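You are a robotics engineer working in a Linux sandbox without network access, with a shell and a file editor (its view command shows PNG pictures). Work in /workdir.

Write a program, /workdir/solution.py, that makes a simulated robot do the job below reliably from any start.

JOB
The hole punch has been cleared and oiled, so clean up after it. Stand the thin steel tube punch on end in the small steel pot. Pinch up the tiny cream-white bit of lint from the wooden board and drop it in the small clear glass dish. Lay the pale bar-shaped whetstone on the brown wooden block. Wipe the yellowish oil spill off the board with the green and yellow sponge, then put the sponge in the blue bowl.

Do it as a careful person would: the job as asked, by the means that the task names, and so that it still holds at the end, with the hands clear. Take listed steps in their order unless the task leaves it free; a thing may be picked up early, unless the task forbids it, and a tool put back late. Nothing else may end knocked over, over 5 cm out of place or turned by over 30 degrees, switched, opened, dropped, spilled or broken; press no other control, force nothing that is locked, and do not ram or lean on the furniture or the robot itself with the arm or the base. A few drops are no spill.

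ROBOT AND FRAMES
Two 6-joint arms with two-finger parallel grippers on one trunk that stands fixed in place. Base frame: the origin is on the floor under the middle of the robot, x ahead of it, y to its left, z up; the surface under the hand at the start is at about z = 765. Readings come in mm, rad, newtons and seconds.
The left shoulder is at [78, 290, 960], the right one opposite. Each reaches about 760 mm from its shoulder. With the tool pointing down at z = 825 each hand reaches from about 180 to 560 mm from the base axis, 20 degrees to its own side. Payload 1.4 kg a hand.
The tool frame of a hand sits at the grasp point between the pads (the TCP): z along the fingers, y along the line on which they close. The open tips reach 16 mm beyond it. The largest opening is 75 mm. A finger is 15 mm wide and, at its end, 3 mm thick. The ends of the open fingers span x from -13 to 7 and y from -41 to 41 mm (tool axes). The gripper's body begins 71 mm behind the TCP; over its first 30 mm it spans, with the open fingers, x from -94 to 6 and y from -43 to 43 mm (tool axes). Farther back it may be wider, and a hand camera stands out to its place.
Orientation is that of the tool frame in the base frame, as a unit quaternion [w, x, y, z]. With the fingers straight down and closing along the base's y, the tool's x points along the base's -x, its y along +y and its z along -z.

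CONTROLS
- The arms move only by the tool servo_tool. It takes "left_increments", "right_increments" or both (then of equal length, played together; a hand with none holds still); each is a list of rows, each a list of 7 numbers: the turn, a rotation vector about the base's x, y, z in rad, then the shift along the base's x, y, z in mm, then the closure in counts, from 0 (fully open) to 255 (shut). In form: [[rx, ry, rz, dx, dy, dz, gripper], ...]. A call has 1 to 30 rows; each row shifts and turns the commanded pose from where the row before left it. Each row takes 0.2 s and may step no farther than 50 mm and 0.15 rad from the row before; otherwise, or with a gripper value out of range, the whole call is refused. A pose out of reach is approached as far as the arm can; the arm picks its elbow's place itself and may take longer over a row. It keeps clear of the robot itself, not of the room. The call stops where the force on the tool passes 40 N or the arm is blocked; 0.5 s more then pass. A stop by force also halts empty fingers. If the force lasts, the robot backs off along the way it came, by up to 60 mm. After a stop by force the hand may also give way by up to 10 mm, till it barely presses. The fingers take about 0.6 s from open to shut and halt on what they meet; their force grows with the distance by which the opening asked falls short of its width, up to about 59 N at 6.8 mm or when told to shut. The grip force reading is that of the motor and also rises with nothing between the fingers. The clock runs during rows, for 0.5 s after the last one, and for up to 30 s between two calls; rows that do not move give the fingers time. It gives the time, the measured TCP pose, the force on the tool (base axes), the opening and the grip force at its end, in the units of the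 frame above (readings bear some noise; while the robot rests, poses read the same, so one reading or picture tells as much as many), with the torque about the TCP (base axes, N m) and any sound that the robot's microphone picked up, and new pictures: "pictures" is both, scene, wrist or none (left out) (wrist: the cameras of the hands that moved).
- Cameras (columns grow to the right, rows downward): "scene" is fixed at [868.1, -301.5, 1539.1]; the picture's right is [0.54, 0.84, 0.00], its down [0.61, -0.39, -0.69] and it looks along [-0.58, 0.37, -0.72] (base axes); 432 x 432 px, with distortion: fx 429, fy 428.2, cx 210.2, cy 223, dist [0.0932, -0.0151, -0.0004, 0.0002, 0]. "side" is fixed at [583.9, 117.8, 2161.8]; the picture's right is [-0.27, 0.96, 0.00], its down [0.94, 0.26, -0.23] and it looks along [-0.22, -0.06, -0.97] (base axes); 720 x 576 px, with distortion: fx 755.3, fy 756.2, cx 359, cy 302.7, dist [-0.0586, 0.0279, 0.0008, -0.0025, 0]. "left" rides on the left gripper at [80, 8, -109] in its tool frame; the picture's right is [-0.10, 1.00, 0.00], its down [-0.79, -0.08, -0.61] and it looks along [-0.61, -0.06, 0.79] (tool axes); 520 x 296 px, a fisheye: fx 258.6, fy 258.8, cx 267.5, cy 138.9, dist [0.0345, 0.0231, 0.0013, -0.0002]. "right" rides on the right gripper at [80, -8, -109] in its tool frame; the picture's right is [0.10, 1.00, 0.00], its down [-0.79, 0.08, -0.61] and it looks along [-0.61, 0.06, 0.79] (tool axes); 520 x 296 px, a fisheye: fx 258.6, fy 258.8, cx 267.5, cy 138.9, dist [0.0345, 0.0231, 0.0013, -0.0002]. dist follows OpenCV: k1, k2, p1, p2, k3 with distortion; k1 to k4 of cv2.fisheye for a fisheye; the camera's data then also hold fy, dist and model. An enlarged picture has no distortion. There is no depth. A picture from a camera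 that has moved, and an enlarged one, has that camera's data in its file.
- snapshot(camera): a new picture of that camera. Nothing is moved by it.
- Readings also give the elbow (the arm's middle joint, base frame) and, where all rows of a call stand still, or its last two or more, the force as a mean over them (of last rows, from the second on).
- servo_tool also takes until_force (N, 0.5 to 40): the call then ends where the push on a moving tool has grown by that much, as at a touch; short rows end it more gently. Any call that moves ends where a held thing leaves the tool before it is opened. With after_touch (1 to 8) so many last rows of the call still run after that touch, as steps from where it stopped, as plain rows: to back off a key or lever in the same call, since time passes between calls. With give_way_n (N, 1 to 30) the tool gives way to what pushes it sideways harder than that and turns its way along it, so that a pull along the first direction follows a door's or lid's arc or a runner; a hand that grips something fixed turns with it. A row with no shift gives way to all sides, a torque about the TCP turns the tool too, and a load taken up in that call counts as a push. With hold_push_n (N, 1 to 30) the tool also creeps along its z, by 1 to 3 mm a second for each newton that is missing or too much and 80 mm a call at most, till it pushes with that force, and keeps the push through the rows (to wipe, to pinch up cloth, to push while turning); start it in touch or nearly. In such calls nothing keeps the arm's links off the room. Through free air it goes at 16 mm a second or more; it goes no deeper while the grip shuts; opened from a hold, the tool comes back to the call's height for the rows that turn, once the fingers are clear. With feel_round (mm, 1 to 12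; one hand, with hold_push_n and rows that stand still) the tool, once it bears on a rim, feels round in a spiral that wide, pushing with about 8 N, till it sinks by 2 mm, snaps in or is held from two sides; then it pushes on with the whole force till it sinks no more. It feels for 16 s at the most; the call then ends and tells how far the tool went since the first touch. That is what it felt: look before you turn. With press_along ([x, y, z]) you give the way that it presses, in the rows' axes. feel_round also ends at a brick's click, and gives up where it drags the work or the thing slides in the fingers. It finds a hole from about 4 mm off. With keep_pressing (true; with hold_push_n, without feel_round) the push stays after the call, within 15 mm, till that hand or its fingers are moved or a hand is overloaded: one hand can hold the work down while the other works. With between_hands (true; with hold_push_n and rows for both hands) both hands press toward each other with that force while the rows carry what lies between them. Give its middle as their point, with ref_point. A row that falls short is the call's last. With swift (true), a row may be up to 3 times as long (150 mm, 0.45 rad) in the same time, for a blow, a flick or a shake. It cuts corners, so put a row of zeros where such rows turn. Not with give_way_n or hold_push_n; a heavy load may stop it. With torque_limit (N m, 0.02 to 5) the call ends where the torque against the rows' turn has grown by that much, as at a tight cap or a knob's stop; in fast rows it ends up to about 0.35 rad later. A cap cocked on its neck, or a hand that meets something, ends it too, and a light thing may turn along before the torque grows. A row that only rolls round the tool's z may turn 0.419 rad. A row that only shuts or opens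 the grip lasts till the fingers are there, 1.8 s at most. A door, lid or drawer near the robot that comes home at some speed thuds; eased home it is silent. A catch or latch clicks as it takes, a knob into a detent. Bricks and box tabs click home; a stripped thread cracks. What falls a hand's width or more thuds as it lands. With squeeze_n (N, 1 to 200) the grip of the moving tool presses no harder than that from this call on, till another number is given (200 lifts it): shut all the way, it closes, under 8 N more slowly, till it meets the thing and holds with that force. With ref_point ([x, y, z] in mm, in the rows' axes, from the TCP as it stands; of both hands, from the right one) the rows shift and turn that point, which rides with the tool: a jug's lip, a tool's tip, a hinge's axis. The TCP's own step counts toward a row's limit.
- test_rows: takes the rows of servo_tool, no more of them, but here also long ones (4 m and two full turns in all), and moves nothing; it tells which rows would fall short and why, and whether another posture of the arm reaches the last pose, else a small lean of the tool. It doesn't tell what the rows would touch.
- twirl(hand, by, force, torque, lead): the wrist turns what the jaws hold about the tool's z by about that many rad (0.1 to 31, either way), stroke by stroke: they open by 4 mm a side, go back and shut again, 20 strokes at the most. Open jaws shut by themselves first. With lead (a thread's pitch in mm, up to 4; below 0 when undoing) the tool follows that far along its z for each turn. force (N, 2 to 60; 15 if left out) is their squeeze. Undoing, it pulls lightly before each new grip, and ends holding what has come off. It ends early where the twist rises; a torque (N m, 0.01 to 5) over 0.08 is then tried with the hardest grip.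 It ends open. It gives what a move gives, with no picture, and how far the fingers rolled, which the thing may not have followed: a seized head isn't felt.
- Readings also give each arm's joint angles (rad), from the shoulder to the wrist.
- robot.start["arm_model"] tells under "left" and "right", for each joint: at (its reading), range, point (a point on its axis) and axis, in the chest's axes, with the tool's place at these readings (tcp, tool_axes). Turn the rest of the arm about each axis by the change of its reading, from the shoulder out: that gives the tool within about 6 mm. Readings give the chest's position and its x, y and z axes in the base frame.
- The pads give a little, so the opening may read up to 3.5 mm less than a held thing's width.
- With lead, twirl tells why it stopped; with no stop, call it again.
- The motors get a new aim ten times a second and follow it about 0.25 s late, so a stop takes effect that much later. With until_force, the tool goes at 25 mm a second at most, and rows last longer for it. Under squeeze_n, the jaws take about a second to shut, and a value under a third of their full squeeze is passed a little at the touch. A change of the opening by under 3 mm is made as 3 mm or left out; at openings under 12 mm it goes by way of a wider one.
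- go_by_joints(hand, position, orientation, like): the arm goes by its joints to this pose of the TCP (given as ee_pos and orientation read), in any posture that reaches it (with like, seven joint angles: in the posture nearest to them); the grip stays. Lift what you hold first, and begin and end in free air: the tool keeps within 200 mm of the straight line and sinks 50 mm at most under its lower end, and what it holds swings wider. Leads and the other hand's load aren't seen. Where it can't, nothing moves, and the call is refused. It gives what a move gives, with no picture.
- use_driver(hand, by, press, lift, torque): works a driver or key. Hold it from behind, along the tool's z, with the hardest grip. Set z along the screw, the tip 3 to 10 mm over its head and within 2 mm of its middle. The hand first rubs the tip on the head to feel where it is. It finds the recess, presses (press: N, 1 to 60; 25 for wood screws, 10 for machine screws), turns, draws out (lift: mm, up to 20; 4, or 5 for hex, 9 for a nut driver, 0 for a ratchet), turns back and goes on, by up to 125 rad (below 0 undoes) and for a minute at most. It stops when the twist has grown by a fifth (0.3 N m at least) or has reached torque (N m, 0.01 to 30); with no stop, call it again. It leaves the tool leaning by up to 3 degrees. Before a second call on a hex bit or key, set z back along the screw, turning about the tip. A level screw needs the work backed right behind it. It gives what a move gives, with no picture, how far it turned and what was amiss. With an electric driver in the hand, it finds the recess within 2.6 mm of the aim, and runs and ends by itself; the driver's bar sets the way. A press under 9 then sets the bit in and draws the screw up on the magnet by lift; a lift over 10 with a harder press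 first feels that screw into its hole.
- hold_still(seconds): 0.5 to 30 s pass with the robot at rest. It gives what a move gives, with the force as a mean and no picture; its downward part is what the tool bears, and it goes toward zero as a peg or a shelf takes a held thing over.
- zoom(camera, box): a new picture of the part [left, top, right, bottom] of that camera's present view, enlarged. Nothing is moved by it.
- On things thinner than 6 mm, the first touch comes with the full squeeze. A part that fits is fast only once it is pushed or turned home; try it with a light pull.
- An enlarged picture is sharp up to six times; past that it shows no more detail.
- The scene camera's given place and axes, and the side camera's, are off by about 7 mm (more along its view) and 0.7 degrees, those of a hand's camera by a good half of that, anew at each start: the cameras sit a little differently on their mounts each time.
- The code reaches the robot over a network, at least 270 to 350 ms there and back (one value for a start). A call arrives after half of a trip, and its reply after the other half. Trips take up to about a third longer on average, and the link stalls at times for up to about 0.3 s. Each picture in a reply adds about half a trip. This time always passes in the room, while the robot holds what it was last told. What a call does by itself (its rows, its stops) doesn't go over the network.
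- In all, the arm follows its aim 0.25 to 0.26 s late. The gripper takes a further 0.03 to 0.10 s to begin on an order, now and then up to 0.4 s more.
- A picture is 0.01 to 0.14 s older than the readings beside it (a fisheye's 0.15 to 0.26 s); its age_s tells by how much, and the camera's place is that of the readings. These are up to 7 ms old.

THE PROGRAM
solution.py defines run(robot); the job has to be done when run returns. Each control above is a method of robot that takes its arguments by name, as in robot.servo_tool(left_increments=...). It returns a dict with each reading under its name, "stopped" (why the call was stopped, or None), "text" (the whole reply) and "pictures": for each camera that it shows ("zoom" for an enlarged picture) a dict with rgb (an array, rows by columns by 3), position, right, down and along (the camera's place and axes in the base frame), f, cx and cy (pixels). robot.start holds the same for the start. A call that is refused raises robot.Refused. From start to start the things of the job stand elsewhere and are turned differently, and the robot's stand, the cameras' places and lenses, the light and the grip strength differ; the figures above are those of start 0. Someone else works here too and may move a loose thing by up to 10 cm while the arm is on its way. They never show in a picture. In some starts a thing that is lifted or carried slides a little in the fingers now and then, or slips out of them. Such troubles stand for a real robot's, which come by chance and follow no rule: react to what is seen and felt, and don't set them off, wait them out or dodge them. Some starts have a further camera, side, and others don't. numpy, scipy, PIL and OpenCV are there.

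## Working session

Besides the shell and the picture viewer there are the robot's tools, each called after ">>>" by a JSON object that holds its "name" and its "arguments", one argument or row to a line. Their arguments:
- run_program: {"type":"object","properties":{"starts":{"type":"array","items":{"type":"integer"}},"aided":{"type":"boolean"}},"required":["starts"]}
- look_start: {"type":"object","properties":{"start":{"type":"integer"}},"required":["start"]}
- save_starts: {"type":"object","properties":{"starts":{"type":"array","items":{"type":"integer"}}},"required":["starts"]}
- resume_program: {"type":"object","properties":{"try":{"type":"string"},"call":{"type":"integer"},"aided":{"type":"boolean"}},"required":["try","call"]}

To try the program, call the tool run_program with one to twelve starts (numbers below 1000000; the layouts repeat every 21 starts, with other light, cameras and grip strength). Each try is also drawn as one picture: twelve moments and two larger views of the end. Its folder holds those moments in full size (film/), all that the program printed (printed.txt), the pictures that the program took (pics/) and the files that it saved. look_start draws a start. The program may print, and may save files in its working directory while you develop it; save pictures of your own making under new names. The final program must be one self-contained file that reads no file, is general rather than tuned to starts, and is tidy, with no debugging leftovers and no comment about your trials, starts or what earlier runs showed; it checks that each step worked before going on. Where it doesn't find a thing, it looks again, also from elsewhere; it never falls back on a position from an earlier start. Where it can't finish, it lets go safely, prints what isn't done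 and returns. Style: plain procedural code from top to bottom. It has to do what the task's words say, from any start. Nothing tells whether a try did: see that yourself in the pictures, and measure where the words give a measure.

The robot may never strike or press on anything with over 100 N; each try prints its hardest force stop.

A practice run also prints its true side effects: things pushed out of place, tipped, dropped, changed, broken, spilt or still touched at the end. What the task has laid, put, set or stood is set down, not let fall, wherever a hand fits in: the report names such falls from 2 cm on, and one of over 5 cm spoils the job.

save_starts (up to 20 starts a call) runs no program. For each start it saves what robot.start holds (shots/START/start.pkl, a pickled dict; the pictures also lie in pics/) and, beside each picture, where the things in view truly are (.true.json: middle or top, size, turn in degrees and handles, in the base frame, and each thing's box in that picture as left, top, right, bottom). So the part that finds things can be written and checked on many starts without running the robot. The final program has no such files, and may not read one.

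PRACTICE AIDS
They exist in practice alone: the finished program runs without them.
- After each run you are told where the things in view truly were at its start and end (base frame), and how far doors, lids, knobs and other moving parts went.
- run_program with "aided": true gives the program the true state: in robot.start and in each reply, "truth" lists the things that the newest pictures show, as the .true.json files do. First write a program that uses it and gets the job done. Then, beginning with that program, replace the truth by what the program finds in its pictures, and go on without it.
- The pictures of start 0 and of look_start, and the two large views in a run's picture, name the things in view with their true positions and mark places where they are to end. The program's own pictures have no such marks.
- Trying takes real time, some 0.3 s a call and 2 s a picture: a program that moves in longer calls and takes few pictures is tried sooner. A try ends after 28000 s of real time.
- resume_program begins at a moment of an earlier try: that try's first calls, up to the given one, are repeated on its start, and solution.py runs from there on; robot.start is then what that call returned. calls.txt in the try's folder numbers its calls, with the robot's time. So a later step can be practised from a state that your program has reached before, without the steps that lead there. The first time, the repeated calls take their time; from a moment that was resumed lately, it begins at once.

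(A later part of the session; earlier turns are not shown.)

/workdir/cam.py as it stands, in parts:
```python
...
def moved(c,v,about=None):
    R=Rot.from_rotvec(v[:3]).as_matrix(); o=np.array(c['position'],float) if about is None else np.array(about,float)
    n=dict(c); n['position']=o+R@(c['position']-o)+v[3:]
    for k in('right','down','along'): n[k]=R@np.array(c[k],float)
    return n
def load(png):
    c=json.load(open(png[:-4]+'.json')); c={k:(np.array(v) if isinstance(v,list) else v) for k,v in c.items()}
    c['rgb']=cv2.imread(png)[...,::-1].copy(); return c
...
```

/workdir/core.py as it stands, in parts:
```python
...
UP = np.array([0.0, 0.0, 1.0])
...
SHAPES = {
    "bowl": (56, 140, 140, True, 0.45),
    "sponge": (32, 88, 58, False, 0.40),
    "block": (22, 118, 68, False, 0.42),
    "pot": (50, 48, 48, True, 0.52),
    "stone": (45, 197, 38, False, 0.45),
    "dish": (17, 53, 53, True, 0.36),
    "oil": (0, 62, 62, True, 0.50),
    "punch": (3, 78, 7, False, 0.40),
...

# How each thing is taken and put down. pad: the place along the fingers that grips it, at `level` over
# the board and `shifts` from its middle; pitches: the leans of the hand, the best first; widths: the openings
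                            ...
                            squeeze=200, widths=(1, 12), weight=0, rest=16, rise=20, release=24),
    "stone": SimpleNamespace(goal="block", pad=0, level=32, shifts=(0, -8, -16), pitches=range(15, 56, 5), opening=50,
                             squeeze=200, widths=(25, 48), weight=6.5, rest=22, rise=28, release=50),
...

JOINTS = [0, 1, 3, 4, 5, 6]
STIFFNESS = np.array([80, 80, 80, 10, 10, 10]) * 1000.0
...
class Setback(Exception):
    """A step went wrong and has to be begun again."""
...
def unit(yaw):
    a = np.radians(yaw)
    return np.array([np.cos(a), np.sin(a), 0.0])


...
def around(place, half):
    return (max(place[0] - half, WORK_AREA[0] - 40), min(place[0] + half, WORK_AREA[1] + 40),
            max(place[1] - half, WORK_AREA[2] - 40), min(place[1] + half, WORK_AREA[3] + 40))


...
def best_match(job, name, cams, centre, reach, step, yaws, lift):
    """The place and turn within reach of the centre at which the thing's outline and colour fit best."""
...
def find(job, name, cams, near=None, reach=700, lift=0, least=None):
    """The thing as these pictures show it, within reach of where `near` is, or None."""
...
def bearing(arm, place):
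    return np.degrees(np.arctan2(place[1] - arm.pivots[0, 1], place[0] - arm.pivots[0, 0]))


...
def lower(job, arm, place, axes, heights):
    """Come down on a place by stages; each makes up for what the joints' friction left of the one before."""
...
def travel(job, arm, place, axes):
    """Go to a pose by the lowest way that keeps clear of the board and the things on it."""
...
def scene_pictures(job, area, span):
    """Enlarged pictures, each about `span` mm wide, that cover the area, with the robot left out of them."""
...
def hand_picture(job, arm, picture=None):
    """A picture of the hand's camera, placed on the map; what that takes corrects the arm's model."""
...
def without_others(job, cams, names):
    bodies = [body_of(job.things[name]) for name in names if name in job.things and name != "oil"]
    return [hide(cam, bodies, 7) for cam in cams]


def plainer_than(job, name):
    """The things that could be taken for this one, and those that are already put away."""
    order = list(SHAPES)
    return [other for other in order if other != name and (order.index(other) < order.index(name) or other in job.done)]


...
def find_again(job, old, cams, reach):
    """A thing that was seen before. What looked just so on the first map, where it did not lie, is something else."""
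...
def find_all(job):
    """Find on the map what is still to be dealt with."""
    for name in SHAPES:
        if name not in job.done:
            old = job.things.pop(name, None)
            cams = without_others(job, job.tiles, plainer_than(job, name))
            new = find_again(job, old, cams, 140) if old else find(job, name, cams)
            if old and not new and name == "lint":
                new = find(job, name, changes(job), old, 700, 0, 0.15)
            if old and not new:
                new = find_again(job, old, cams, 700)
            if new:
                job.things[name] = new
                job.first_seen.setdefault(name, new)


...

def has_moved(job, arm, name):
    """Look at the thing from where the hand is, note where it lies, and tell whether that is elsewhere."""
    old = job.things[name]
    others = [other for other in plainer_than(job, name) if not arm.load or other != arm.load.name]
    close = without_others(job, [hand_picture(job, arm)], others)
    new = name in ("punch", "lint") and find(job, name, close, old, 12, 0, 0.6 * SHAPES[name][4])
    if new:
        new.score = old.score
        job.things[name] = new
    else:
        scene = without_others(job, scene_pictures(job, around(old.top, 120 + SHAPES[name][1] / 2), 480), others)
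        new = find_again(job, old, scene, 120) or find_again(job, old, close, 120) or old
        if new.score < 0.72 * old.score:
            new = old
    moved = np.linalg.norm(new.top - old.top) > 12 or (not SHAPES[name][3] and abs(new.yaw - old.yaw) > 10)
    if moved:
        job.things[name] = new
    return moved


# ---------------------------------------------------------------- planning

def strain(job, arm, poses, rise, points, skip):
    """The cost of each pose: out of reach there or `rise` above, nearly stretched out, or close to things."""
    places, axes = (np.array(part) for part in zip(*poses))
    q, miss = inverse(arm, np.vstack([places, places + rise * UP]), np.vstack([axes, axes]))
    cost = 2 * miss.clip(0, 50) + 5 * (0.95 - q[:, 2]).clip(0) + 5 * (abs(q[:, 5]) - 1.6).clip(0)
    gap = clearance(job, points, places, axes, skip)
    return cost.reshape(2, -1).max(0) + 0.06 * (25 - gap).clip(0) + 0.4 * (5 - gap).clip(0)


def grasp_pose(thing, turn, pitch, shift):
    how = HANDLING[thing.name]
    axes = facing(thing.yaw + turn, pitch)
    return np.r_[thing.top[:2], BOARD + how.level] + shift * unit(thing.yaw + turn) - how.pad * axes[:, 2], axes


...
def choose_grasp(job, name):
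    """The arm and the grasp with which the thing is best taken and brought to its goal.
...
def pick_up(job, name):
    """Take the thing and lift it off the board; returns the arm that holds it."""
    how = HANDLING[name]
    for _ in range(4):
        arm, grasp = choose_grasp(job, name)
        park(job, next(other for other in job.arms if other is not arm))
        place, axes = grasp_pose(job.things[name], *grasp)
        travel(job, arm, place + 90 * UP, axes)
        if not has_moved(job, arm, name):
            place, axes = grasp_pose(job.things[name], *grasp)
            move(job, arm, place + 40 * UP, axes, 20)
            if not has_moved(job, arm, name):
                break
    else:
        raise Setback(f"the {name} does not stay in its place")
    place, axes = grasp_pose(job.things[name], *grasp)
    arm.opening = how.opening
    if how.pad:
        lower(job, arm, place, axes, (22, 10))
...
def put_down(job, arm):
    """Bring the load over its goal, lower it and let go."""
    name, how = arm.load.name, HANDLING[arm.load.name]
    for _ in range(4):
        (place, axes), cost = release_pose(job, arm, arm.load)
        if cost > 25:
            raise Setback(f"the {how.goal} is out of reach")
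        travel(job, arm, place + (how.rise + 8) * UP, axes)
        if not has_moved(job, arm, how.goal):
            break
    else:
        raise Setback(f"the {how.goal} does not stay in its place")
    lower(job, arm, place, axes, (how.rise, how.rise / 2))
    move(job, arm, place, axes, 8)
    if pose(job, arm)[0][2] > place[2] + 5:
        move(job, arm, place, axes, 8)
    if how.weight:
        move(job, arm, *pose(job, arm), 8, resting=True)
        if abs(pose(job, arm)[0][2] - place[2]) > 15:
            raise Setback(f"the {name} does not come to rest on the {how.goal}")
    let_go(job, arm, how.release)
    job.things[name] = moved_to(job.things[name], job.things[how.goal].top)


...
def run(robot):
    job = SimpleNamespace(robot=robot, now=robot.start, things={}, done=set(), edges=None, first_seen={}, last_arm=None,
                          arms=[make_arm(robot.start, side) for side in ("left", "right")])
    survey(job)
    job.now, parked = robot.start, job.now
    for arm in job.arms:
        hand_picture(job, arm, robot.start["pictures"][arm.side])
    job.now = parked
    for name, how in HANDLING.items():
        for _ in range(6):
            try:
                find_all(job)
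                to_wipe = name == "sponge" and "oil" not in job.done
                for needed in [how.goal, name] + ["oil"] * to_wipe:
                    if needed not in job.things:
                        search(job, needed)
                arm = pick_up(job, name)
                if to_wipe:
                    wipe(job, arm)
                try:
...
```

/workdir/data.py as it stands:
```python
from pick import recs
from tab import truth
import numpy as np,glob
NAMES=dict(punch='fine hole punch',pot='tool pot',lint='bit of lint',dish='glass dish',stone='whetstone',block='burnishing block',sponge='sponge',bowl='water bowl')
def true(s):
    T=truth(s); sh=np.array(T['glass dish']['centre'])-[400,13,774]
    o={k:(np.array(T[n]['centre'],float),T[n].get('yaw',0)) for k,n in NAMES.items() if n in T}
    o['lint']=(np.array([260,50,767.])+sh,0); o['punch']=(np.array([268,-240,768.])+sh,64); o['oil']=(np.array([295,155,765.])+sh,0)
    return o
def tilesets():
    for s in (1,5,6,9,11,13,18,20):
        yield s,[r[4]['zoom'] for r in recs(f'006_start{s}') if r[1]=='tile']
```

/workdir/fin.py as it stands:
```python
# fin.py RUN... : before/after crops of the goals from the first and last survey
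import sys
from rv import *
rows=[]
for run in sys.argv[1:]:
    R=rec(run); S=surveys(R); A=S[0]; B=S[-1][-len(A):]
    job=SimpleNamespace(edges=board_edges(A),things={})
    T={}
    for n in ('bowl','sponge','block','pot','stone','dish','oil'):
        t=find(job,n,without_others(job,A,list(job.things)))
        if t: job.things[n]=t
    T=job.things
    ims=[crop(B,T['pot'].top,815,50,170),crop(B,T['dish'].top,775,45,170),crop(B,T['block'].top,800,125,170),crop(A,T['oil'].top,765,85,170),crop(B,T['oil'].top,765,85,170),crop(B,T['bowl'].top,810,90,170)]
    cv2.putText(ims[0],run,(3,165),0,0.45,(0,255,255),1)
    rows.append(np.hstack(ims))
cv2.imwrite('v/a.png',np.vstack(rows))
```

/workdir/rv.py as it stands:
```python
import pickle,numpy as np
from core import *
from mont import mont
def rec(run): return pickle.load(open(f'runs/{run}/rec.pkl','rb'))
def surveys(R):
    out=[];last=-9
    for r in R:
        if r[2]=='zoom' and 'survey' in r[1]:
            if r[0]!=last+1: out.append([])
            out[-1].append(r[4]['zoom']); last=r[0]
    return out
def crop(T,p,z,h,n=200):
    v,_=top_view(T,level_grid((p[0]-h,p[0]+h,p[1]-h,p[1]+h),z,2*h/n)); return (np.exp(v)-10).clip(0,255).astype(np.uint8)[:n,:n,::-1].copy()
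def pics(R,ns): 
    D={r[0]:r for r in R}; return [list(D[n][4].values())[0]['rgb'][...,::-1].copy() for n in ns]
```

```bash
cd /workdir && python3 - <<'EOF'
s=open('core.py').read()
def rep(a,b,n=1):
    global s
    assert s.count(a)==n,(a,s.count(a))
    s=s.replace(a,b)
rep('''"oil": (0, 62, 62, True, 0.50),''','''"oil": (0, 62, 62, True, 0.35),''')
rep('''shifts=(0, -8, -16)''','''shifts=(0, -8)''')
rep('''# How each thing is taken''','''# The things that the hand's camera places better than the map does, and the least score for that.
SEEN_CLOSE = {"punch": 0.22, "lint": 0.24, "sponge": 0.5}

# How each thing is taken''')
a=s.index('def has_moved'); b=s.index('# ---------------------------------------------------------------- planning')
s=s[:a]+'''def has_moved(job, arm, name):
    """Look at the thing from where the hand is, note where it lies, and tell whether it has been moved.

    A thing that is partly hidden may seem to have moved, so the new place has to fit clearly better than the old.
    """
    old = job.things[name]
    others = [other for other in plainer_than(job, name) if not arm.load or other != arm.load.name]
    close = without_others(job, [hand_picture(job, arm)], others)
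    new = name in SEEN_CLOSE and find(job, name, close, old, 12, 0, SEEN_CLOSE[name])
    if new and abs(new.yaw - old.yaw) < 25:
        new.score = old.score
        job.things[name] = new
        return False
    if job.alarms.count(name) > 1:
        return False
    scene = without_others(job, scene_pictures(job, around(old.top, 120 + SHAPES[name][1] / 2), 480), others)
    for cams in (scene, close):
        new = find_again(job, old, cams, 120)
        if new:
            unmoved = best_match(job, name, cams, old.top, 5, 2, old.yaw + np.array([-3, 0, 3]), 0)
            if new.score < max(0.65 * old.score, (1.3 if arm.load else 1.1) * unmoved.score):
                return False
            if np.linalg.norm(new.top - old.top) < 9 and abs(new.yaw - old.yaw) < 10:
                return False
            job.things[name] = new
            job.alarms.append(name)
            return True
    return False


'''+s[b:]
a=s.index('''    for _ in range(4):
        arm, grasp = choose_grasp'''); b=s.index('''    place, axes = grasp_pose(job.things[name], *grasp)
    arm.opening = how.opening''')
s=s[:a]+'''    arm, grasp = choose_grasp(job, name)
    for approach, height in ((travel, 90), (move, 40)):
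        place, axes = grasp_pose(job.things[name], *grasp)
        approach(job, arm, place + height * UP, axes)
        if has_moved(job, arm, name):
            raise Setback(f"the {name} has been moved")
'''+s[b:]
rep('''    for _ in range(4):
        (place, axes), cost = release_pose''','''    while True:
        (place, axes), cost = release_pose''')
rep('''    else:
        raise Setback(f"the {how.goal} does not stay in its place")
    lower(job, arm, place, axes, (how.rise, how.rise / 2))
''','''    lower(job, arm, entry, axes, (how.rise, how.rise / 2))
''')
rep('''        travel(job, arm, place + (how.rise + 8) * UP, axes)
''','''        entry = place - how.slant * unit(bearing(arm, place))
        travel(job, arm, entry + (how.rise + 8) * UP, axes)
''')
a=s.index('# How each thing is taken'); b=s.index('JOINTS = [0')
s=s[:a]+'''# How each thing is taken and put down, in the job's order.
# pad: the place along the fingers that grips it, at `level` over the board and `shifts` from its middle;
# pitches: the leans of the hand, the best first; widths: the openings that mean it is held;
# rest: the height over the board at which it is let go; it comes from `rise` above and `slant` short of there.
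HANDLING = {
    "punch": SimpleNamespace(goal="pot", pad=12, level=4, shifts=(17,), pitches=(-28, -22, -15, -8, 0),
                             opening=30, squeeze=200, widths=(2, 10), weight=0,
                             rest=21, rise=72, slant=10, release=18),
    "lint": SimpleNamespace(goal="dish", pad=13, level=3, shifts=(0,), pitches=(0, 10, 20, 30, 40),
                            opening=27, squeeze=200, widths=(1, 12), weight=0,
                            rest=16, rise=20, slant=0, release=24),
    "stone": SimpleNamespace(goal="block", pad=0, level=32, shifts=(0, -8), pitches=range(15, 56, 5),
                             opening=50, squeeze=200, widths=(25, 48), weight=6.5,
                             rest=22, rise=28, slant=0, release=50),
    "sponge": SimpleNamespace(goal="bowl", pad=0, level=27, shifts=(0,), pitches=(10, 0, 20, 30, 40),
                              opening=75, squeeze=12, widths=(15, 66), weight=0,
                              rest=24, rise=52, slant=0, release=75),
}

'''+s[b:]
rep('''        if name not in job.done:
            old = job.things.pop''','''        if name not in job.done and not (name == "oil" and name in job.things):
            old = job.things.pop''')
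rep('''last_arm=None,''','''last_arm=None, alarms=[],''')
rep('''        for _ in range(6):
            try:
                find_all''','''        for _ in range(8):
            try:
                find_all''')
open('core.py','w').write(s)
EOF
sed -n '/^def pick_up/,/^def oil_spots/p' core.py; cat d8.py
```

```text
def pick_up(job, name):
    """Take the thing and lift it off the board; returns the arm that holds it."""
    how = HANDLING[name]
    arm, grasp = choose_grasp(job, name)
    for approach, height in ((travel, 90), (move, 40)):
        place, axes = grasp_pose(job.things[name], *grasp)
        approach(job, arm, place + height * UP, axes)
        if has_moved(job, arm, name):
            raise Setback(f"the {name} has been moved")
    place, axes = grasp_pose(job.things[name], *grasp)
    arm.opening = how.opening
    if how.pad:
        lower(job, arm, place, axes, (22, 10))
        touch_down(job, arm, place, axes)
    else:
        lower(job, arm, place, axes, (30, 14, 0))
        if pose(job, arm)[0][2] > place[2] + 9:
            raise Setback(f"the fingers do not go down beside the {name}")
    job.last_arm = arm
    grip(job, arm, 0, squeeze_n=how.squeeze)
    if not how.widths[0] <= job.now[arm.side + "_width"] <= how.widths[1]:
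        raise Setback(f"the {name} is not between the fingers")
    place, axes = pose(job, arm)
    arm.load = as_load(job.things[name], place, axes)
    lift(job, arm, place[2] + 35, 12)
    return arm


def let_go(job, arm, opening):
    """Open the fingers and draw them back."""
    arm.load = None
    grip(job, arm, opening)
    place, axes = pose(job, arm)
    move(job, arm, place - 45 * axes[:, 2] + 20 * UP, axes, 15)
    arm.opening = 75


def put_down(job, arm):
    """Bring the load over its goal, lower it and let go."""
    name, how = arm.load.name, HANDLING[arm.load.name]
    while True:
        (place, axes), cost = release_pose(job, arm, arm.load)
        if cost > 25:
            raise Setback(f"the {how.goal} is out of reach")
        entry = place - how.slant * unit(bearing(arm, place))
        travel(job, arm, entry + (how.rise + 8) * UP, axes)
        if not has_moved(job, arm, how.goal):
            break
    lower(job, arm, entry, axes, (how.rise, how.rise / 2))
    move(job, arm, place, axes, 8)
    if pose(job, arm)[0][2] > place[2] + 5:
        move(job, arm, place, axes, 8)
    if how.weight:
        move(job, arm, *pose(job, arm), 8, resting=True)
        if abs(pose(job, arm)[0][2] - place[2]) > 15:
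            raise Setback(f"the {name} does not come to rest on the {how.goal}")
    let_go(job, arm, how.release)
    job.things[name] = moved_to(job.things[name], job.things[how.goal].top)


def oil_spots(job, cams):
from core import *
from data import *
import pickle,time
st=pickle.load(open('shots/0/start.pkl','rb'))
for s in range(21):
    tr=true(s); T=truth(s); c=np.array(T['sponge']['corners']); e=max([c[1]-c[0],c[2]-c[1]],key=lambda v:np.hypot(v[0],v[1])); tr['sponge']=(tr['sponge'][0],np.degrees(np.arctan2(e[1],e[0])))
    things={n:SimpleNamespace(name=n,top=np.r_[p[:2],BOARD+SHAPES[n][0]],yaw=(y+90)%180-90,score=1) for n,(p,y) in tr.items()}
    job=SimpleNamespace(things=things,arms=[make_arm(st,h) for h in('left','right')]); out=f'{s:2d} '; t=time.time()
    for n in HANDLING:
        try: arm,g=choose_grasp(job,n)
        except Setback as e: out+=f'{n} NONE | '; continue
        P=grasp_pose(things[n],*g); c0=strain(job,arm,[P],40,tool_points(arm,HANDLING[n].opening,None),(n,))[0]
        (p,R),c=release_pose(job,arm,as_load(things[n],*P)); q,m=inverse(arm,p[None],R[None])
        out+=f'{n} {arm.side[0]} h{things[n].yaw+g[0]:.0f} p{g[1]} s{g[2]} c{c0:.1f} > h{np.degrees(np.arctan2(-R[0,1],R[1,1])):.0f} p{np.degrees(np.arccos(-R[2,2])):.0f} e{q[0,2]:.2f} c{c:.1f} | '
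        if n=='stone': things[n].top=things['block'].top+45*UP; things[n].yaw=np.degrees(np.arctan2(-R[0,1],R[1,1]))
    print(out,f'{time.time()-t:.0f}s',flush=True)
```

```bash
cd /workdir && sed -i "s/job=SimpleNamespace(things=things,arms=\[make_arm(st,h) for h in('left','right')\]);/job=SimpleNamespace(things=things,arms=[make_arm(st,h) for h in('left','right')]); job.last_arm=job.arms[1];/" d8.py && OMP_NUM_THREADS=1 python3 d8.py | sed -E 's/punch r h64 p-28 s17/P/; s/lint/L/; s/stone/St/; s/sponge/Sp/; s/ s0//g' | cut -c1-175
```

```text
 0 P c0.0 > h11 p55 e2.28 c0.0 | L l h-45 p0 c0.0 > h-40 p10 e1.40 c0.0 | St l h0 p35 c0.0 > h-9 p35 e1.02 c0.4 | Sp l h27 p10 c0.0 > h1 p10 e1.64 c0.0 |  1s
 1 P c0.0 > h18 p55 e2.04 c0.0 | L l h-45 p0 c0.0 > h-31 p10 e1.32 c0.0 | St l h0 p45 c0.5 > h-28 p45 e1.09 c0.4 | Sp l h-50 p10 c0.0 > h2 p10 e1.40 c0.0 |  1s
 2 P c0.0 > h3 p55 e1.93 c0.0 | L l h-45 p0 c0.0 > h-37 p30 e1.27 c1.0 | St r h0 p55 c2.0 > h-11 p55 e1.49 c0.2 | Sp l h-21 p10 c0.0 > h-10 p20 e1.36 c0.5 |  2s
 3 P c1.0 > h27 p55 e2.32 c0.0 | L l h-45 p0 c0.0 > h-31 p10 e1.32 c0.0 | St l h0 p50 c0.0 > h-15 p50 e1.05 c0.3 | Sp l h-1 p10 c0.0 > h8 p20 e1.37 c0.5 |  1s
 4 P c0.0 > h9 p55 e1.65 c0.0 | L l h-45 p0 c0.0 > h-33 p20 e1.14 c0.5 | St l h0 p55 c0.0 > h-31 p55 e0.73 c3.9 | Sp l h52 p10 c0.0 > h-1 p30 e1.36 c1.0 |  1s
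 5 P c0.1 > h17 p55 e2.58 c0.0 | L l h-60 p0 c0.0 > h-45 p10 e1.14 c0.0 | St r h0 p40 c0.0 > h54 p40 e1.45 c0.5 | Sp l h63 p10 c0.0 > h-10 p10 e1.42 c0.0 |  1s
 6 P c0.6 > h30 p55 e2.50 c0.0 | L l h-45 p0 c0.0 > h-35 p10 e1.60 c0.0 | St l h0 p30 c0.0 > h-32 p30 e1.00 c0.4 | Sp l h55 p10 c0.0 > h4 p10 e1.27 c0.0 |  1s
 7 P c0.1 > h7 p55 e1.76 c0.0 | L l h-45 p0 c0.0 > h-33 p20 e1.14 c0.5 | St l h0 p45 c0.0 > h-20 p45 e0.99 c0.2 | Sp l h1 p10 c0.0 > h-2 p20 e1.11 c0.5 |  1s
 8 P c0.0 > h10 p55 e2.26 c0.0 | L l h-45 p0 c0.0 > h-36 p10 e1.09 c0.0 | St l h0 p45 c0.2 > h-21 p45 e1.04 c0.3 | Sp l h86 p10 c0.2 > h-3 p10 e1.36 c0.0 |  1s
 9 P c0.0 > h7 p55 e1.81 c0.0 | L l h-45 p0 c0.0 > h-37 p30 e1.27 c1.0 | St r h0 p55 c1.2 > h36 p55 e1.60 c0.1 | Sp l h-55 p10 c0.0 > h-3 p30 e1.37 c1.0 |  2s
10 P c0.0 > h5 p55 e2.29 c0.0 | L l h-45 p0 c0.0 > h-37 p30 e1.27 c1.0 | St r h0 p55 c1.8 > h19 p55 e1.51 c0.0 | Sp l h-25 p10 c0.0 > h-10 p30 e1.29 c1.0 |  1s
11 P c0.0 > h13 p55 e1.52 c0.0 | L l h-30 p0 c0.0 > h-28 p10 e0.94 c0.3 | St l h0 p50 c0.0 > h-31 p50 e0.98 c0.3 | Sp l h3 p10 c0.0 > h5 p20 e1.13 c0.5 |  1s
12 P c0.0 > h2 p55 e1.86 c0.0 | L l h-45 p0 c0.0 > h-37 p30 e1.27 c1.0 | St r h0 p55 c1.2 > h17 p55 e1.86 c0.4 | Sp l h-54 p10 c0.0 > h-6 p20 e1.28 c0.5 |  1s
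13 P c0.0 > h11 p55 e1.63 c0.0 | L l h-30 p0 c0.0 > h-28 p10 e0.94 c0.3 | St l h0 p50 c0.0 > h-5 p50 e0.99 c0.5 | Sp l h40 p10 c0.0 > h5 p30 e1.33 c1.0 |  1s
14 P c0.0 > h5 p55 e2.30 c0.0 | L l h-45 p0 c0.0 > h-41 p20 e1.22 c0.5 | St r h0 p50 c0.0 > h19 p50 e2.11 c0.1 | Sp l h71 p10 c0.0 > h-6 p10 e1.49 c0.0 |  1s
15 P c0.0 > h16 p55 e2.22 c0.0 | L l h-30 p0 c0.0 > h-28 p10 e0.94 c0.3 | St l h0 p55 c0.0 > h-29 p55 e1.01 c1.1 | Sp l h3 p10 c0.0 > h9 p30 e1.26 c1.0 |  1s
16 P c0.0 > h17 p55 e2.22 c0.0 | L l h-45 p0 c0.0 > h-31 p10 e1.32 c0.0 | St l h0 p30 c1.0 > h-20 p30 e1.07 c0.5 | Sp l h-5 p10 c0.0 > h-0 p20 e1.35 c0.5 |  0s
17 P c0.0 > h15 p55 e2.17 c0.0 | L l h-30 p0 c0.0 > h-28 p10 e0.94 c0.3 | St l h0 p50 c0.0 > h-27 p50 e1.05 c0.2 | Sp l h-59 p10 c0.4 > h5 p20 e1.22 c0.5 |  1s
18 P c0.0 > h10 p55 e2.28 c0.0 | L l h-45 p0 c0.0 > h-33 p20 e1.14 c0.5 | St l h0 p55 c5.5 > h-34 p55 e0.73 c3.0 | Sp l h-89 p10 c0.0 > h-7 p20 e1.19 c0.5 |  1s
19 P c0.0 > h7 p55 e2.24 c0.0 | L l h-45 p0 c0.0 > h-41 p20 e1.22 c0.5 | St r h0 p50 c0.0 > h23 p50 e1.76 c0.3 | Sp l h-85 p10 c0.0 > h-6 p10 e1.07 c0.1 |  1s
20 P c0.0 > h17 p55 e1.98 c0.0 | L l h-45 p0 c0.0 > h-31 p10 e1.32 c0.0 | St l h0 p45 c0.6 > h-3 p45 e1.01 c0.2 | Sp l h-81 p10 c0.0 > h1 p20 e1.40 c0.5 |  1s
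```

```bash
cd /workdir && cat core.py shim.py > solution.py && python3 -m pyflakes core.py 2>&1 | head; cp core.py core_v3.py
```

```text
python3.13: No module named pyflakes
```

>>> {"name": "run_program", "arguments": {
  "starts": [64,66,68,69,70,71],
  "aided": true
}}

```text
start 64: the program ran to its end; ended at 318 s after 158 calls; force stops 0; side effects: none; picture: runs/016_start64/film.png
truly, at the start (base frame, mm): fine hole punch middle [318.0, -190.0, 768.0], turned 64.0 degrees; tool pot middle [548.0, -146.0, 793.0], turned 143.0 degrees; glass dish middle [450.0, 63.0, 774.0], turned -90.0 degrees; whetstone middle [549.0, 180.0, 788.0], turned 0.0 degrees; burnishing block middle [610.0, 2.0, 776.0], turned 80.0 degrees; sponge middle [316.0, 381.0, 781.0]; water bowl middle [498.0, 316.0, 793.0], turned -7.0 degrees; cobbler's hammer middle [451.0, -348.0, 778.0], turned 46.0 degrees; looped strap middle [557.0, -236.0, 773.0], its own corners [[205.0, -161.0, 762.0], [435.0, -531.0, 791.0], [718.0, -282.0, 765.0], [710.0, -125.0, 766.0]], 93% lying open; steel rule middle [534.0, 498.0, 762.0], turned 14.0 degrees; lighter middle [670.0, 350.0, 770.0], turned -90.0 degrees; leather scrap middle [690.0, 260.0, 766.0], turned -90.0 degrees; stitched belt middle [365.0, -420.0, 775.0], its own corners [[344.0, 66.0, 766.0], [300.0, -916.0, 770.0], [416.0, -693.0, 779.0], [379.0, -266.0, 766.0]], 100% lying open
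truly, at the end (base frame, mm): fine hole punch middle [550.0, -165.0, 807.0], turned -119.0 degrees; tool pot middle [548.0, -146.0, 793.0], turned 143.0 degrees; bit of lint middle [452.0, 61.0, 773.0], turned -25.0 degrees; glass dish middle [450.0, 63.0, 774.0], turned -90.0 degrees; whetstone middle [609.0, 0.0, 809.0], turned -30.0 degrees; burnishing block middle [610.0, 2.0, 776.0], turned 80.0 degrees; sponge middle [498.0, 316.0, 800.0]; water bowl middle [498.0, 316.0, 793.0], turned -7.0 degrees; stitched belt middle [365.0, -420.0, 775.0], its own corners [[344.0, 66.0, 766.0], [300.0, -916.0, 770.0], [416.0, -693.0, 779.0], [379.0, -266.0, 766.0]], 100% lying open; belt blank middle [401.0, -598.0, 716.0], its own corners [[669.0, -448.0, 785.0], [174.0, -558.0, 366.0], [582.0, -668.0, 777.0], [650.0, -658.0, 778.0]], 99% lying open; belt blank middle [424.0, -557.0, 721.0], its own corners [[850.0, -534.0, 773.0], [190.0, -517.0, 418.0], [195.0, -568.0, 715.0], [420.0, -581.0, 779.0]], 100% lying open; belt blank middle [438.0, -515.0, 734.0], its own corners [[861.0, -514.0, 771.0], [223.0, -516.0, 758.0], [226.0, -435.0, 464.0], [862.0, -532.0, 772.0]], 100% lying open; belt blank middle [448.0, -571.0, 730.0], its own corners [[865.0, -544.0, 772.0], [182.0, -534.0, 436.0], [180.0, -584.0, 670.0], [350.0, -608.0, 782.0]], 100% lying open; belt blank middle [444.0, -507.0, 728.0], its own corners [[797.0, -480.0, 768.0], [197.0, -485.0, 436.0], [216.0, -533.0, 751.0], [886.0, -504.0, 770.0]], 100% lying open; belt blank middle [437.0, -572.0, 720.0], its own corners [[870.0, -575.0, 769.0], [216.0, -452.0, 442.0], [295.0, -613.0, 772.0], [751.0, -607.0, 767.0]], 100% lying open; belt blank middle [450.0, -534.0, 731.0], its own corners [[876.0, -522.0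, 770.0], [226.0, -428.0, 482.0], [219.0, -527.0, 671.0], [758.0, -556.0, 767.0]], 100% lying open
truly, parts that move: spark wheel turns from 0 (shut) to 360 (open) degrees: -0 at the start, -0 to -0 on the way, -0 at the end; gas lever slides from 0 (shut) to 3 (open) mm: -0 at the start, -0 to -0 on the way, -0 at the end
Not done: the oil is not wiped up

start 66: the program ran to its end; ended at 246 s after 126 calls; force stops 0; side effects: none; picture: runs/016_start66/film.png
truly, at the start (base frame, mm): fine hole punch middle [318.0, -190.0, 768.0], turned 64.0 degrees; tool pot middle [461.0, -94.0, 790.0], turned -163.0 degrees; glass dish middle [450.0, 63.0, 774.0], turned -90.0 degrees; whetstone middle [549.0, 180.0, 788.0], turned 0.0 degrees; burnishing block middle [598.0, -47.0, 776.0], turned -161.0 degrees; sponge middle [366.0, 390.0, 781.0]; water bowl middle [546.0, 365.0, 793.0], turned -111.0 degrees; steel rule middle [534.0, 498.0, 762.0], turned 14.0 degrees; cobbler's hammer middle [451.0, -348.0, 778.0], turned 46.0 degrees; looped strap middle [559.0, -233.0, 773.0], its own corners [[210.0, -155.0, 763.0], [435.0, -531.0, 791.0], [716.0, -278.0, 765.0], [717.0, -113.0, 766.0]], 96% lying open; lighter middle [670.0, 350.0, 770.0], turned -90.0 degrees; leather scrap middle [690.0, 260.0, 766.0], turned -90.0 degrees
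truly, at the end (base frame, mm): fine hole punch middle [477.0, -87.0, 807.0], turned 29.0 degrees; tool pot middle [461.0, -94.0, 790.0], turned -163.0 degrees; glass dish middle [450.0, 63.0, 774.0], turned -90.0 degrees; whetstone middle [599.0, -46.0, 809.0], turned -22.0 degrees; burnishing block middle [596.0, -44.0, 776.0], turned -164.0 degrees; sponge middle [547.0, 365.0, 799.0]; water bowl middle [546.0, 365.0, 793.0], turned -111.0 degrees; stitched belt middle [365.0, -420.0, 775.0], its own corners [[344.0, 66.0, 766.0], [300.0, -916.0, 770.0], [416.0, -693.0, 779.0], [379.0, -266.0, 766.0]], 100% lying open; belt blank middle [401.0, -598.0, 716.0], its own corners [[669.0, -448.0, 785.0], [174.0, -558.0, 366.0], [582.0, -668.0, 777.0], [650.0, -658.0, 778.0]], 99% lying open; belt blank middle [424.0, -557.0, 721.0], its own corners [[850.0, -534.0, 773.0], [190.0, -517.0, 418.0], [195.0, -568.0, 715.0], [420.0, -581.0, 779.0]], 100% lying open; belt blank middle [438.0, -515.0, 734.0], its own corners [[861.0, -514.0, 771.0], [223.0, -516.0, 758.0], [226.0, -435.0, 464.0], [862.0, -532.0, 772.0]], 100% lying open; belt blank middle [448.0, -571.0, 730.0], its own corners [[865.0, -544.0, 772.0], [182.0, -534.0, 436.0], [180.0, -584.0, 670.0], [350.0, -608.0, 782.0]], 100% lying open; belt blank middle [444.0, -507.0, 728.0], its own corners [[797.0, -480.0, 768.0], [197.0, -485.0, 436.0], [216.0, -533.0, 751.0], [886.0, -504.0, 770.0]], 100% lying open; belt blank middle [437.0, -572.0, 720.0], its own corners [[870.0, -575.0, 769.0], [216.0, -452.0, 442.0], [295.0, -613.0, 772.0], [751.0, -607.0, 767.0]], 100% lying open; belt blank middle [435.0, -598.0, 721.0], its own corners [[861.0, -589.0, 770.0], [194.0, -517.0, 441.0], [193.0, -534.0, 436.0],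 [775.0, -630.0, 766.0]], 100% lying open; belt blank middle [450.0, -534.0, 731.0], its own corners [[876.0, -522.0, 770.0], [226.0, -428.0, 482.0], [219.0, -527.0, 671.0], [758.0, -556.0, 767.0]], 100% lying open
truly, parts that move: spark wheel turns from 0 (shut) to 360 (open) degrees: -0 at the start, -0 to -0 on the way, -0 at the end; gas lever slides from 0 (shut) to 3 (open) mm: -0 at the start, -0 to -0 on the way, -0 at the end
All done.

start 68: the program ran to its end; ended at 266 s after 129 calls; force stops 0; side effects: none; picture: runs/016_start68/film.png
truly, at the start (base frame, mm): fine hole punch middle [268.0, -290.0, 768.0], turned 64.0 degrees; tool pot middle [431.0, -184.0, 790.0], turned -89.0 degrees; glass dish middle [400.0, -37.0, 774.0], turned -90.0 degrees; whetstone middle [499.0, 80.0, 788.0], turned 0.0 degrees; burnishing block middle [570.0, -139.0, 776.0], turned -77.0 degrees; sponge middle [314.0, 246.0, 781.0]; water bowl middle [490.0, 227.0, 793.0], turned 142.0 degrees; steel rule middle [484.0, 398.0, 762.0], turned 14.0 degrees; lighter middle [620.0, 250.0, 770.0], turned -90.0 degrees; leather scrap middle [640.0, 160.0, 766.0], turned -90.0 degrees; looped strap middle [509.0, -333.0, 773.0], its own corners [[160.0, -255.0, 763.0], [385.0, -631.0, 791.0], [666.0, -378.0, 765.0], [667.0, -213.0, 766.0]], 96% lying open; cobbler's hammer middle [401.0, -448.0, 778.0], turned 46.0 degrees; short skewer middle [650.0, 0.0, 766.0], turned -90.0 degrees; oily skewer middle [620.0, -100.0, 766.0], turned -90.0 degrees; scrap of card middle [583.0, 384.0, 760.0], its own corners [[519.0, 390.0, 760.0], [524.0, 358.0, 760.0], [648.0, 377.0, 760.0], [643.0, 410.0, 760.0]], 100% lying open
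truly, at the end (base frame, mm): fine hole punch middle [447.0, -179.0, 807.0], turned 20.0 degrees; tool pot middle [431.0, -184.0, 790.0], turned -89.0 degrees; bit of lint middle [402.0, -37.0, 773.0], turned -81.0 degrees; glass dish middle [400.0, -37.0, 774.0], turned -90.0 degrees; whetstone middle [568.0, -152.0, 809.0], turned -50.0 degrees; burnishing block middle [570.0, -140.0, 776.0], turned -77.0 degrees; sponge middle [489.0, 227.0, 801.0]; water bowl middle [490.0, 227.0, 793.0], turned 142.0 degrees; stitched belt middle [315.0, -520.0, 775.0], its own corners [[294.0, -34.0, 766.0], [250.0, -1016.0, 770.0], [366.0, -793.0, 779.0], [329.0, -366.0, 766.0]], 100% lying open; belt blank middle [388.0, -615.0, 734.0], its own corners [[811.0, -614.0, 771.0], [173.0, -616.0, 758.0], [176.0, -535.0, 464.0], [812.0, -632.0, 772.0]], 100% lying open; belt blank middle [394.0, -607.0, 728.0], its own corners [[747.0, -580.0, 768.0], [147.0, -585.0, 436.0], [166.0, -633.0, 751.0], [836.0, -604.0, 770.0]], 100% lying open; cobbler's hammer middle [401.0, -448.0, 778.0], turned 46.0 degrees; belt blank middle [406.0, -609.0, 737.0], its own corners [[819.0, -587.0, 766.0], [195.0, -559.0, 505.0], [195.0, -577.0, 502.0], [579.0, -624.0, 767.0]], 100% lying open; belt blank middle [409.0, -572.0, 726.0], its own corners [[527.0, -539.0, 781.0], [361.0, -604.0, 797.0], [189.0, -529.0, 424.0], [861.0, -578.0, 764.0]], 100% lying open; belt blank middle [399.0, -634.0, 731.0], its own corners [[825.0, -622.0, 770.0], [176.0, -528.0, 482.0], [169.0, -627.0, 671.0], [708.0, -656.0, 767.0]], 100% lying open; belt blank middle [374.0, -657.0, 721.0], its own corners [[800.0, -634.0, 773.0], [140.0, -617.0, 418.0], [145.0, -668.0, 715.0], [370.0, -681.0, 779.0]], 100% lying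 open
truly, parts that move: spark wheel turns from 0 (shut) to 360 (open) degrees: -0 at the start, -0 to -0 on the way, -0 at the end; gas lever slides from 0 (shut) to 3 (open) mm: -0 at the start, -0 to -0 on the way, -0 at the end
All done.

start 69: the program ran to its end; ended at 320 s after 148 calls; force stops 0; side effects: none; picture: runs/016_start69/film.png
truly, at the start (base frame, mm): fine hole punch middle [268.0, -190.0, 768.0], turned 64.0 degrees; tool pot middle [417.0, -98.0, 790.0], turned 160.0 degrees; glass dish middle [400.0, 63.0, 774.0], turned -90.0 degrees; whetstone middle [499.0, 180.0, 788.0], turned 0.0 degrees; burnishing block middle [547.0, -2.0, 776.0], turned 88.0 degrees; sponge middle [319.0, 374.0, 781.0]; water bowl middle [515.0, 328.0, 793.0], turned 92.0 degrees; looped strap middle [509.0, -233.0, 773.0], its own corners [[160.0, -155.0, 763.0], [385.0, -531.0, 791.0], [666.0, -277.0, 765.0], [667.0, -113.0, 766.0]], 96% lying open; cobbler's hammer middle [401.0, -348.0, 778.0], turned 46.0 degrees; steel rule middle [484.0, 498.0, 762.0], turned 14.0 degrees; leather scrap middle [640.0, 260.0, 766.0], turned -90.0 degrees; lighter middle [620.0, 350.0, 770.0], turned -90.0 degrees; oily skewer middle [620.0, 0.0, 766.0], turned -90.0 degrees; short skewer middle [650.0, 100.0, 766.0], turned -90.0 degrees; scrap of card middle [583.0, 484.0, 760.0], its own corners [[519.0, 490.0, 760.0], [524.0, 458.0, 760.0], [648.0, 477.0, 760.0], [643.0, 510.0, 760.0]], 100% lying open
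truly, at the end (base frame, mm): fine hole punch middle [436.0, -87.0, 805.0], turned 29.0 degrees; tool pot middle [423.0, -94.0, 790.0], turned 158.0 degrees; bit of lint middle [403.0, 66.0, 773.0], turned -75.0 degrees; glass dish middle [399.0, 65.0, 774.0], turned -87.0 degrees; whetstone middle [544.0, -2.0, 809.0], turned -32.0 degrees; burnishing block middle [547.0, -2.0, 776.0], turned 88.0 degrees; sponge middle [515.0, 327.0, 800.0]; water bowl middle [515.0, 328.0, 793.0], turned 92.0 degrees; stitched belt middle [315.0, -420.0, 775.0], its own corners [[294.0, 66.0, 766.0], [250.0, -916.0, 770.0], [366.0, -693.0, 779.0], [329.0, -266.0, 766.0]], 100% lying open; belt blank middle [388.0, -515.0, 734.0], its own corners [[811.0, -514.0, 771.0], [173.0, -516.0, 758.0], [176.0, -435.0, 464.0], [812.0, -532.0, 772.0]], 100% lying open; belt blank middle [374.0, -557.0, 721.0], its own corners [[800.0, -534.0, 773.0], [140.0, -517.0, 418.0], [145.0, -568.0, 715.0], [370.0, -581.0, 779.0]], 100% lying open; belt blank middle [351.0, -598.0, 716.0], its own corners [[619.0, -448.0, 785.0], [124.0, -558.0, 366.0], [532.0, -668.0, 777.0], [600.0, -658.0, 778.0]], 99% lying open; belt blank middle [394.0, -507.0, 728.0], its own corners [[747.0, -480.0, 768.0], [147.0, -485.0, 436.0], [166.0, -533.0, 751.0], [836.0, -504.0, 770.0]], 100% lying open; belt blank middle [398.0, -571.0, 730.0], its own corners [[815.0, -544.0, 772.0], [132.0, -534.0, 436.0], [130.0, -584.0, 670.0], [300.0, -608.0, 782.0]], 100% lying open; belt blank middle [400.0, -534.0, 731.0], its own corners [[826.0, -522.0, 770.0], [176.0, -428.0, 482.0], [169.0, -527.0, 671.0], [708.0, -556.0, 767.0]], 100% lying open; belt blank middle [387.0, -572.0, 720.0], its own corners [[820.0, -575.0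, 769.0], [166.0, -452.0, 442.0], [245.0, -613.0, 772.0], [701.0, -607.0, 767.0]], 100% lying open
truly, parts that move: spark wheel turns from 0 (shut) to 360 (open) degrees: -0 at the start, -0 to -0 on the way, -0 at the end; gas lever slides from 0 (shut) to 3 (open) mm: -0 at the start, -0 to -0 on the way, -0 at the end
Setback with the punch: the punch left the fingers
All done.

start 70: the program ran to its end; ended at 458 s after 160 calls; force stops 0; side effects: none; picture: runs/016_start70/film.png
truly, at the start (base frame, mm): fine hole punch middle [368.0, -240.0, 768.0], turned 64.0 degrees; tool pot middle [620.0, -232.0, 790.0], turned -127.0 degrees; glass dish middle [500.0, 13.0, 774.0], turned -90.0 degrees; whetstone middle [599.0, 130.0, 788.0], turned 0.0 degrees; burnishing block middle [558.0, -83.0, 776.0], turned -1.0 degrees; sponge middle [393.0, 244.0, 781.0]; water bowl middle [584.0, 285.0, 793.0], turned -47.0 degrees
truly, at the end (base frame, mm): fine hole punch middle [637.0, -227.0, 808.0], turned 15.0 degrees; tool pot middle [620.0, -232.0, 790.0], turned -127.0 degrees; bit of lint middle [501.0, 17.0, 773.0], turned -85.0 degrees; glass dish middle [499.0, 15.0, 774.0], turned -87.0 degrees; whetstone middle [564.0, -64.0, 809.0], turned -8.0 degrees; burnishing block middle [558.0, -83.0, 776.0], turned -1.0 degrees; sponge middle [586.0, 286.0, 799.0]; water bowl middle [584.0, 285.0, 793.0], turned -47.0 degrees; stitched belt middle [415.0, -470.0, 775.0], its own corners [[394.0, 16.0, 766.0], [350.0, -966.0, 770.0], [466.0, -743.0, 779.0], [429.0, -316.0, 766.0]], 100% lying open; belt blank middle [451.0, -648.0, 716.0], its own corners [[719.0, -498.0, 785.0], [224.0, -608.0, 366.0], [632.0, -718.0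, 777.0], [700.0, -708.0, 778.0]], 99% lying open; belt blank middle [474.0, -607.0, 721.0], its own corners [[900.0, -584.0, 773.0], [240.0, -567.0, 418.0], [245.0, -618.0, 715.0], [470.0, -631.0, 779.0]], 100% lying open; belt blank middle [488.0, -565.0, 734.0], its own corners [[911.0, -564.0, 771.0], [273.0, -566.0, 758.0], [276.0, -485.0, 464.0], [912.0, -582.0, 772.0]], 100% lying open; belt blank middle [494.0, -557.0, 728.0], its own corners [[847.0, -530.0, 768.0], [247.0, -535.0, 436.0], [266.0, -583.0, 751.0], [936.0, -554.0, 770.0]], 100% lying open; belt blank middle [498.0, -621.0, 730.0], its own corners [[915.0, -594.0, 772.0], [232.0, -584.0, 436.0], [230.0, -634.0, 670.0], [400.0, -658.0, 782.0]], 100% lying open; belt blank middle [487.0, -622.0, 720.0], its own corners [[920.0, -625.0, 769.0], [266.0, -502.0, 442.0], [345.0, -663.0, 772.0], [801.0, -657.0, 767.0]], 100% lying open; belt blank middle [495.0, -591.0, 724.0], its own corners [[948.0, -605.0, 771.0], [260.0, -516.0, 409.0], [253.0, -532.0, 406.0], [587.0, -618.0, 779.0]], 100% lying open
truly, parts that move: spark wheel turns from 0 (shut) to 360 (open) degrees: -0 at the start, -0 to -0 on the way, -0 at the end; gas lever slides from 0 (shut) to 3 (open) mm: -0 at the start, -0 to -0 on the way, -0 at the end
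All done.

start 71: the program ran to its end; ended at 254 s after 142 calls; force stops 0; side effects: none; picture: runs/016_start71/film.png
truly, at the start (base frame, mm): fine hole punch middle [318.0, -240.0, 768.0], turned 64.0 degrees; tool pot middle [516.0, -218.0, 790.0], turned -7.0 degrees; glass dish middle [450.0, 13.0, 774.0], turned -90.0 degrees; whetstone middle [549.0, 130.0, 788.0], turned 0.0 degrees; burnishing block middle [544.0, -94.0, 776.0], turned 12.0 degrees; sponge middle [354.0, 284.0, 781.0]; water bowl middle [503.0, 274.0, 793.0], turned -177.0 degrees; cobbler's hammer middle [451.0, -398.0, 778.0], turned 47.0 degrees; looped strap middle [559.0, -283.0, 773.0], its own corners [[210.0, -205.0, 763.0], [435.0, -581.0, 791.0], [716.0, -327.0, 765.0], [717.0, -163.0, 766.0]], 96% lying open
truly, at the end (base frame, mm): fine hole punch middle [533.0, -215.0, 807.0], turned 10.0 degrees; tool pot middle [516.0, -218.0, 790.0], turned -7.0 degrees; bit of lint middle [451.0, 14.0, 773.0], turned -79.0 degrees; glass dish middle [450.0, 13.0, 774.0], turned -90.0 degrees; whetstone middle [544.0, -93.0, 809.0], turned -21.0 degrees; burnishing block middle [544.0, -94.0, 776.0], turned 12.0 degrees; sponge middle [503.0, 274.0, 801.0]; water bowl middle [503.0, 274.0, 793.0], turned -177.0 degrees; stitched belt middle [365.0, -470.0, 775.0], its own corners [[344.0, 16.0, 766.0], [300.0, -966.0, 770.0], [416.0, -743.0, 779.0], [380.0, -316.0, 766.0]], 100% lying open; belt blank middle [438.0, -565.0, 734.0], its own corners [[861.0, -563.0, 771.0], [223.0, -566.0, 758.0], [226.0, -485.0, 464.0], [862.0, -581.0, 772.0]], 100% lying open; belt blank middle [444.0, -557.0, 728.0], its own corners [[798.0, -530.0, 768.0],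 [197.0, -535.0, 436.0], [216.0, -583.0, 751.0], [887.0, -554.0, 770.0]], 100% lying open; belt blank middle [424.0, -607.0, 721.0], its own corners [[850.0, -584.0, 773.0], [190.0, -567.0, 418.0], [195.0, -618.0, 715.0], [420.0, -631.0, 779.0]], 100% lying open; belt blank middle [401.0, -648.0, 716.0], its own corners [[669.0, -498.0, 785.0], [174.0, -608.0, 366.0], [582.0, -718.0, 777.0], [650.0, -707.0, 778.0]], 99% lying open; belt blank middle [450.0, -584.0, 731.0], its own corners [[876.0, -572.0, 770.0], [226.0, -478.0, 482.0], [219.0, -577.0, 671.0], [758.0, -606.0, 767.0]], 100% lying open; belt blank middle [448.0, -621.0, 730.0], its own corners [[865.0, -594.0, 772.0], [182.0, -584.0, 436.0], [180.0, -634.0, 670.0], [350.0, -658.0, 782.0]], 100% lying open; belt blank middle [456.0, -559.0, 737.0], its own corners [[869.0, -537.0, 766.0], [245.0, -509.0, 505.0], [245.0, -527.0, 502.0], [629.0, -574.0, 767.0]], 100% lying open
truly, parts that move: spark wheel turns from 0 (shut) to 360 (open) degrees: -0 at the start, -0 to -0 on the way, -0 at the end; gas lever slides from 0 (shut) to 3 (open) mm: -0 at the start, -0 to -0 on the way, -0 at the end
All done.
```

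```bash
cd /workdir; grep -E "oil_spots|find oil" runs/016_start64/log.txt | tr '\n' ' '; echo; OMP_NUM_THREADS=1 python3 fin.py 016_start64 016_start66 016_start68 016_start69 016_start70 016_start71
```

```text
   find oil s [340.5 192.5 765. ] 0 s0.72    oil_spots 196 0.99    oil_spots 168 0.95    oil_spots 160 0.97    oil_spots 163 0.99    oil_spots 166 1.00 
```

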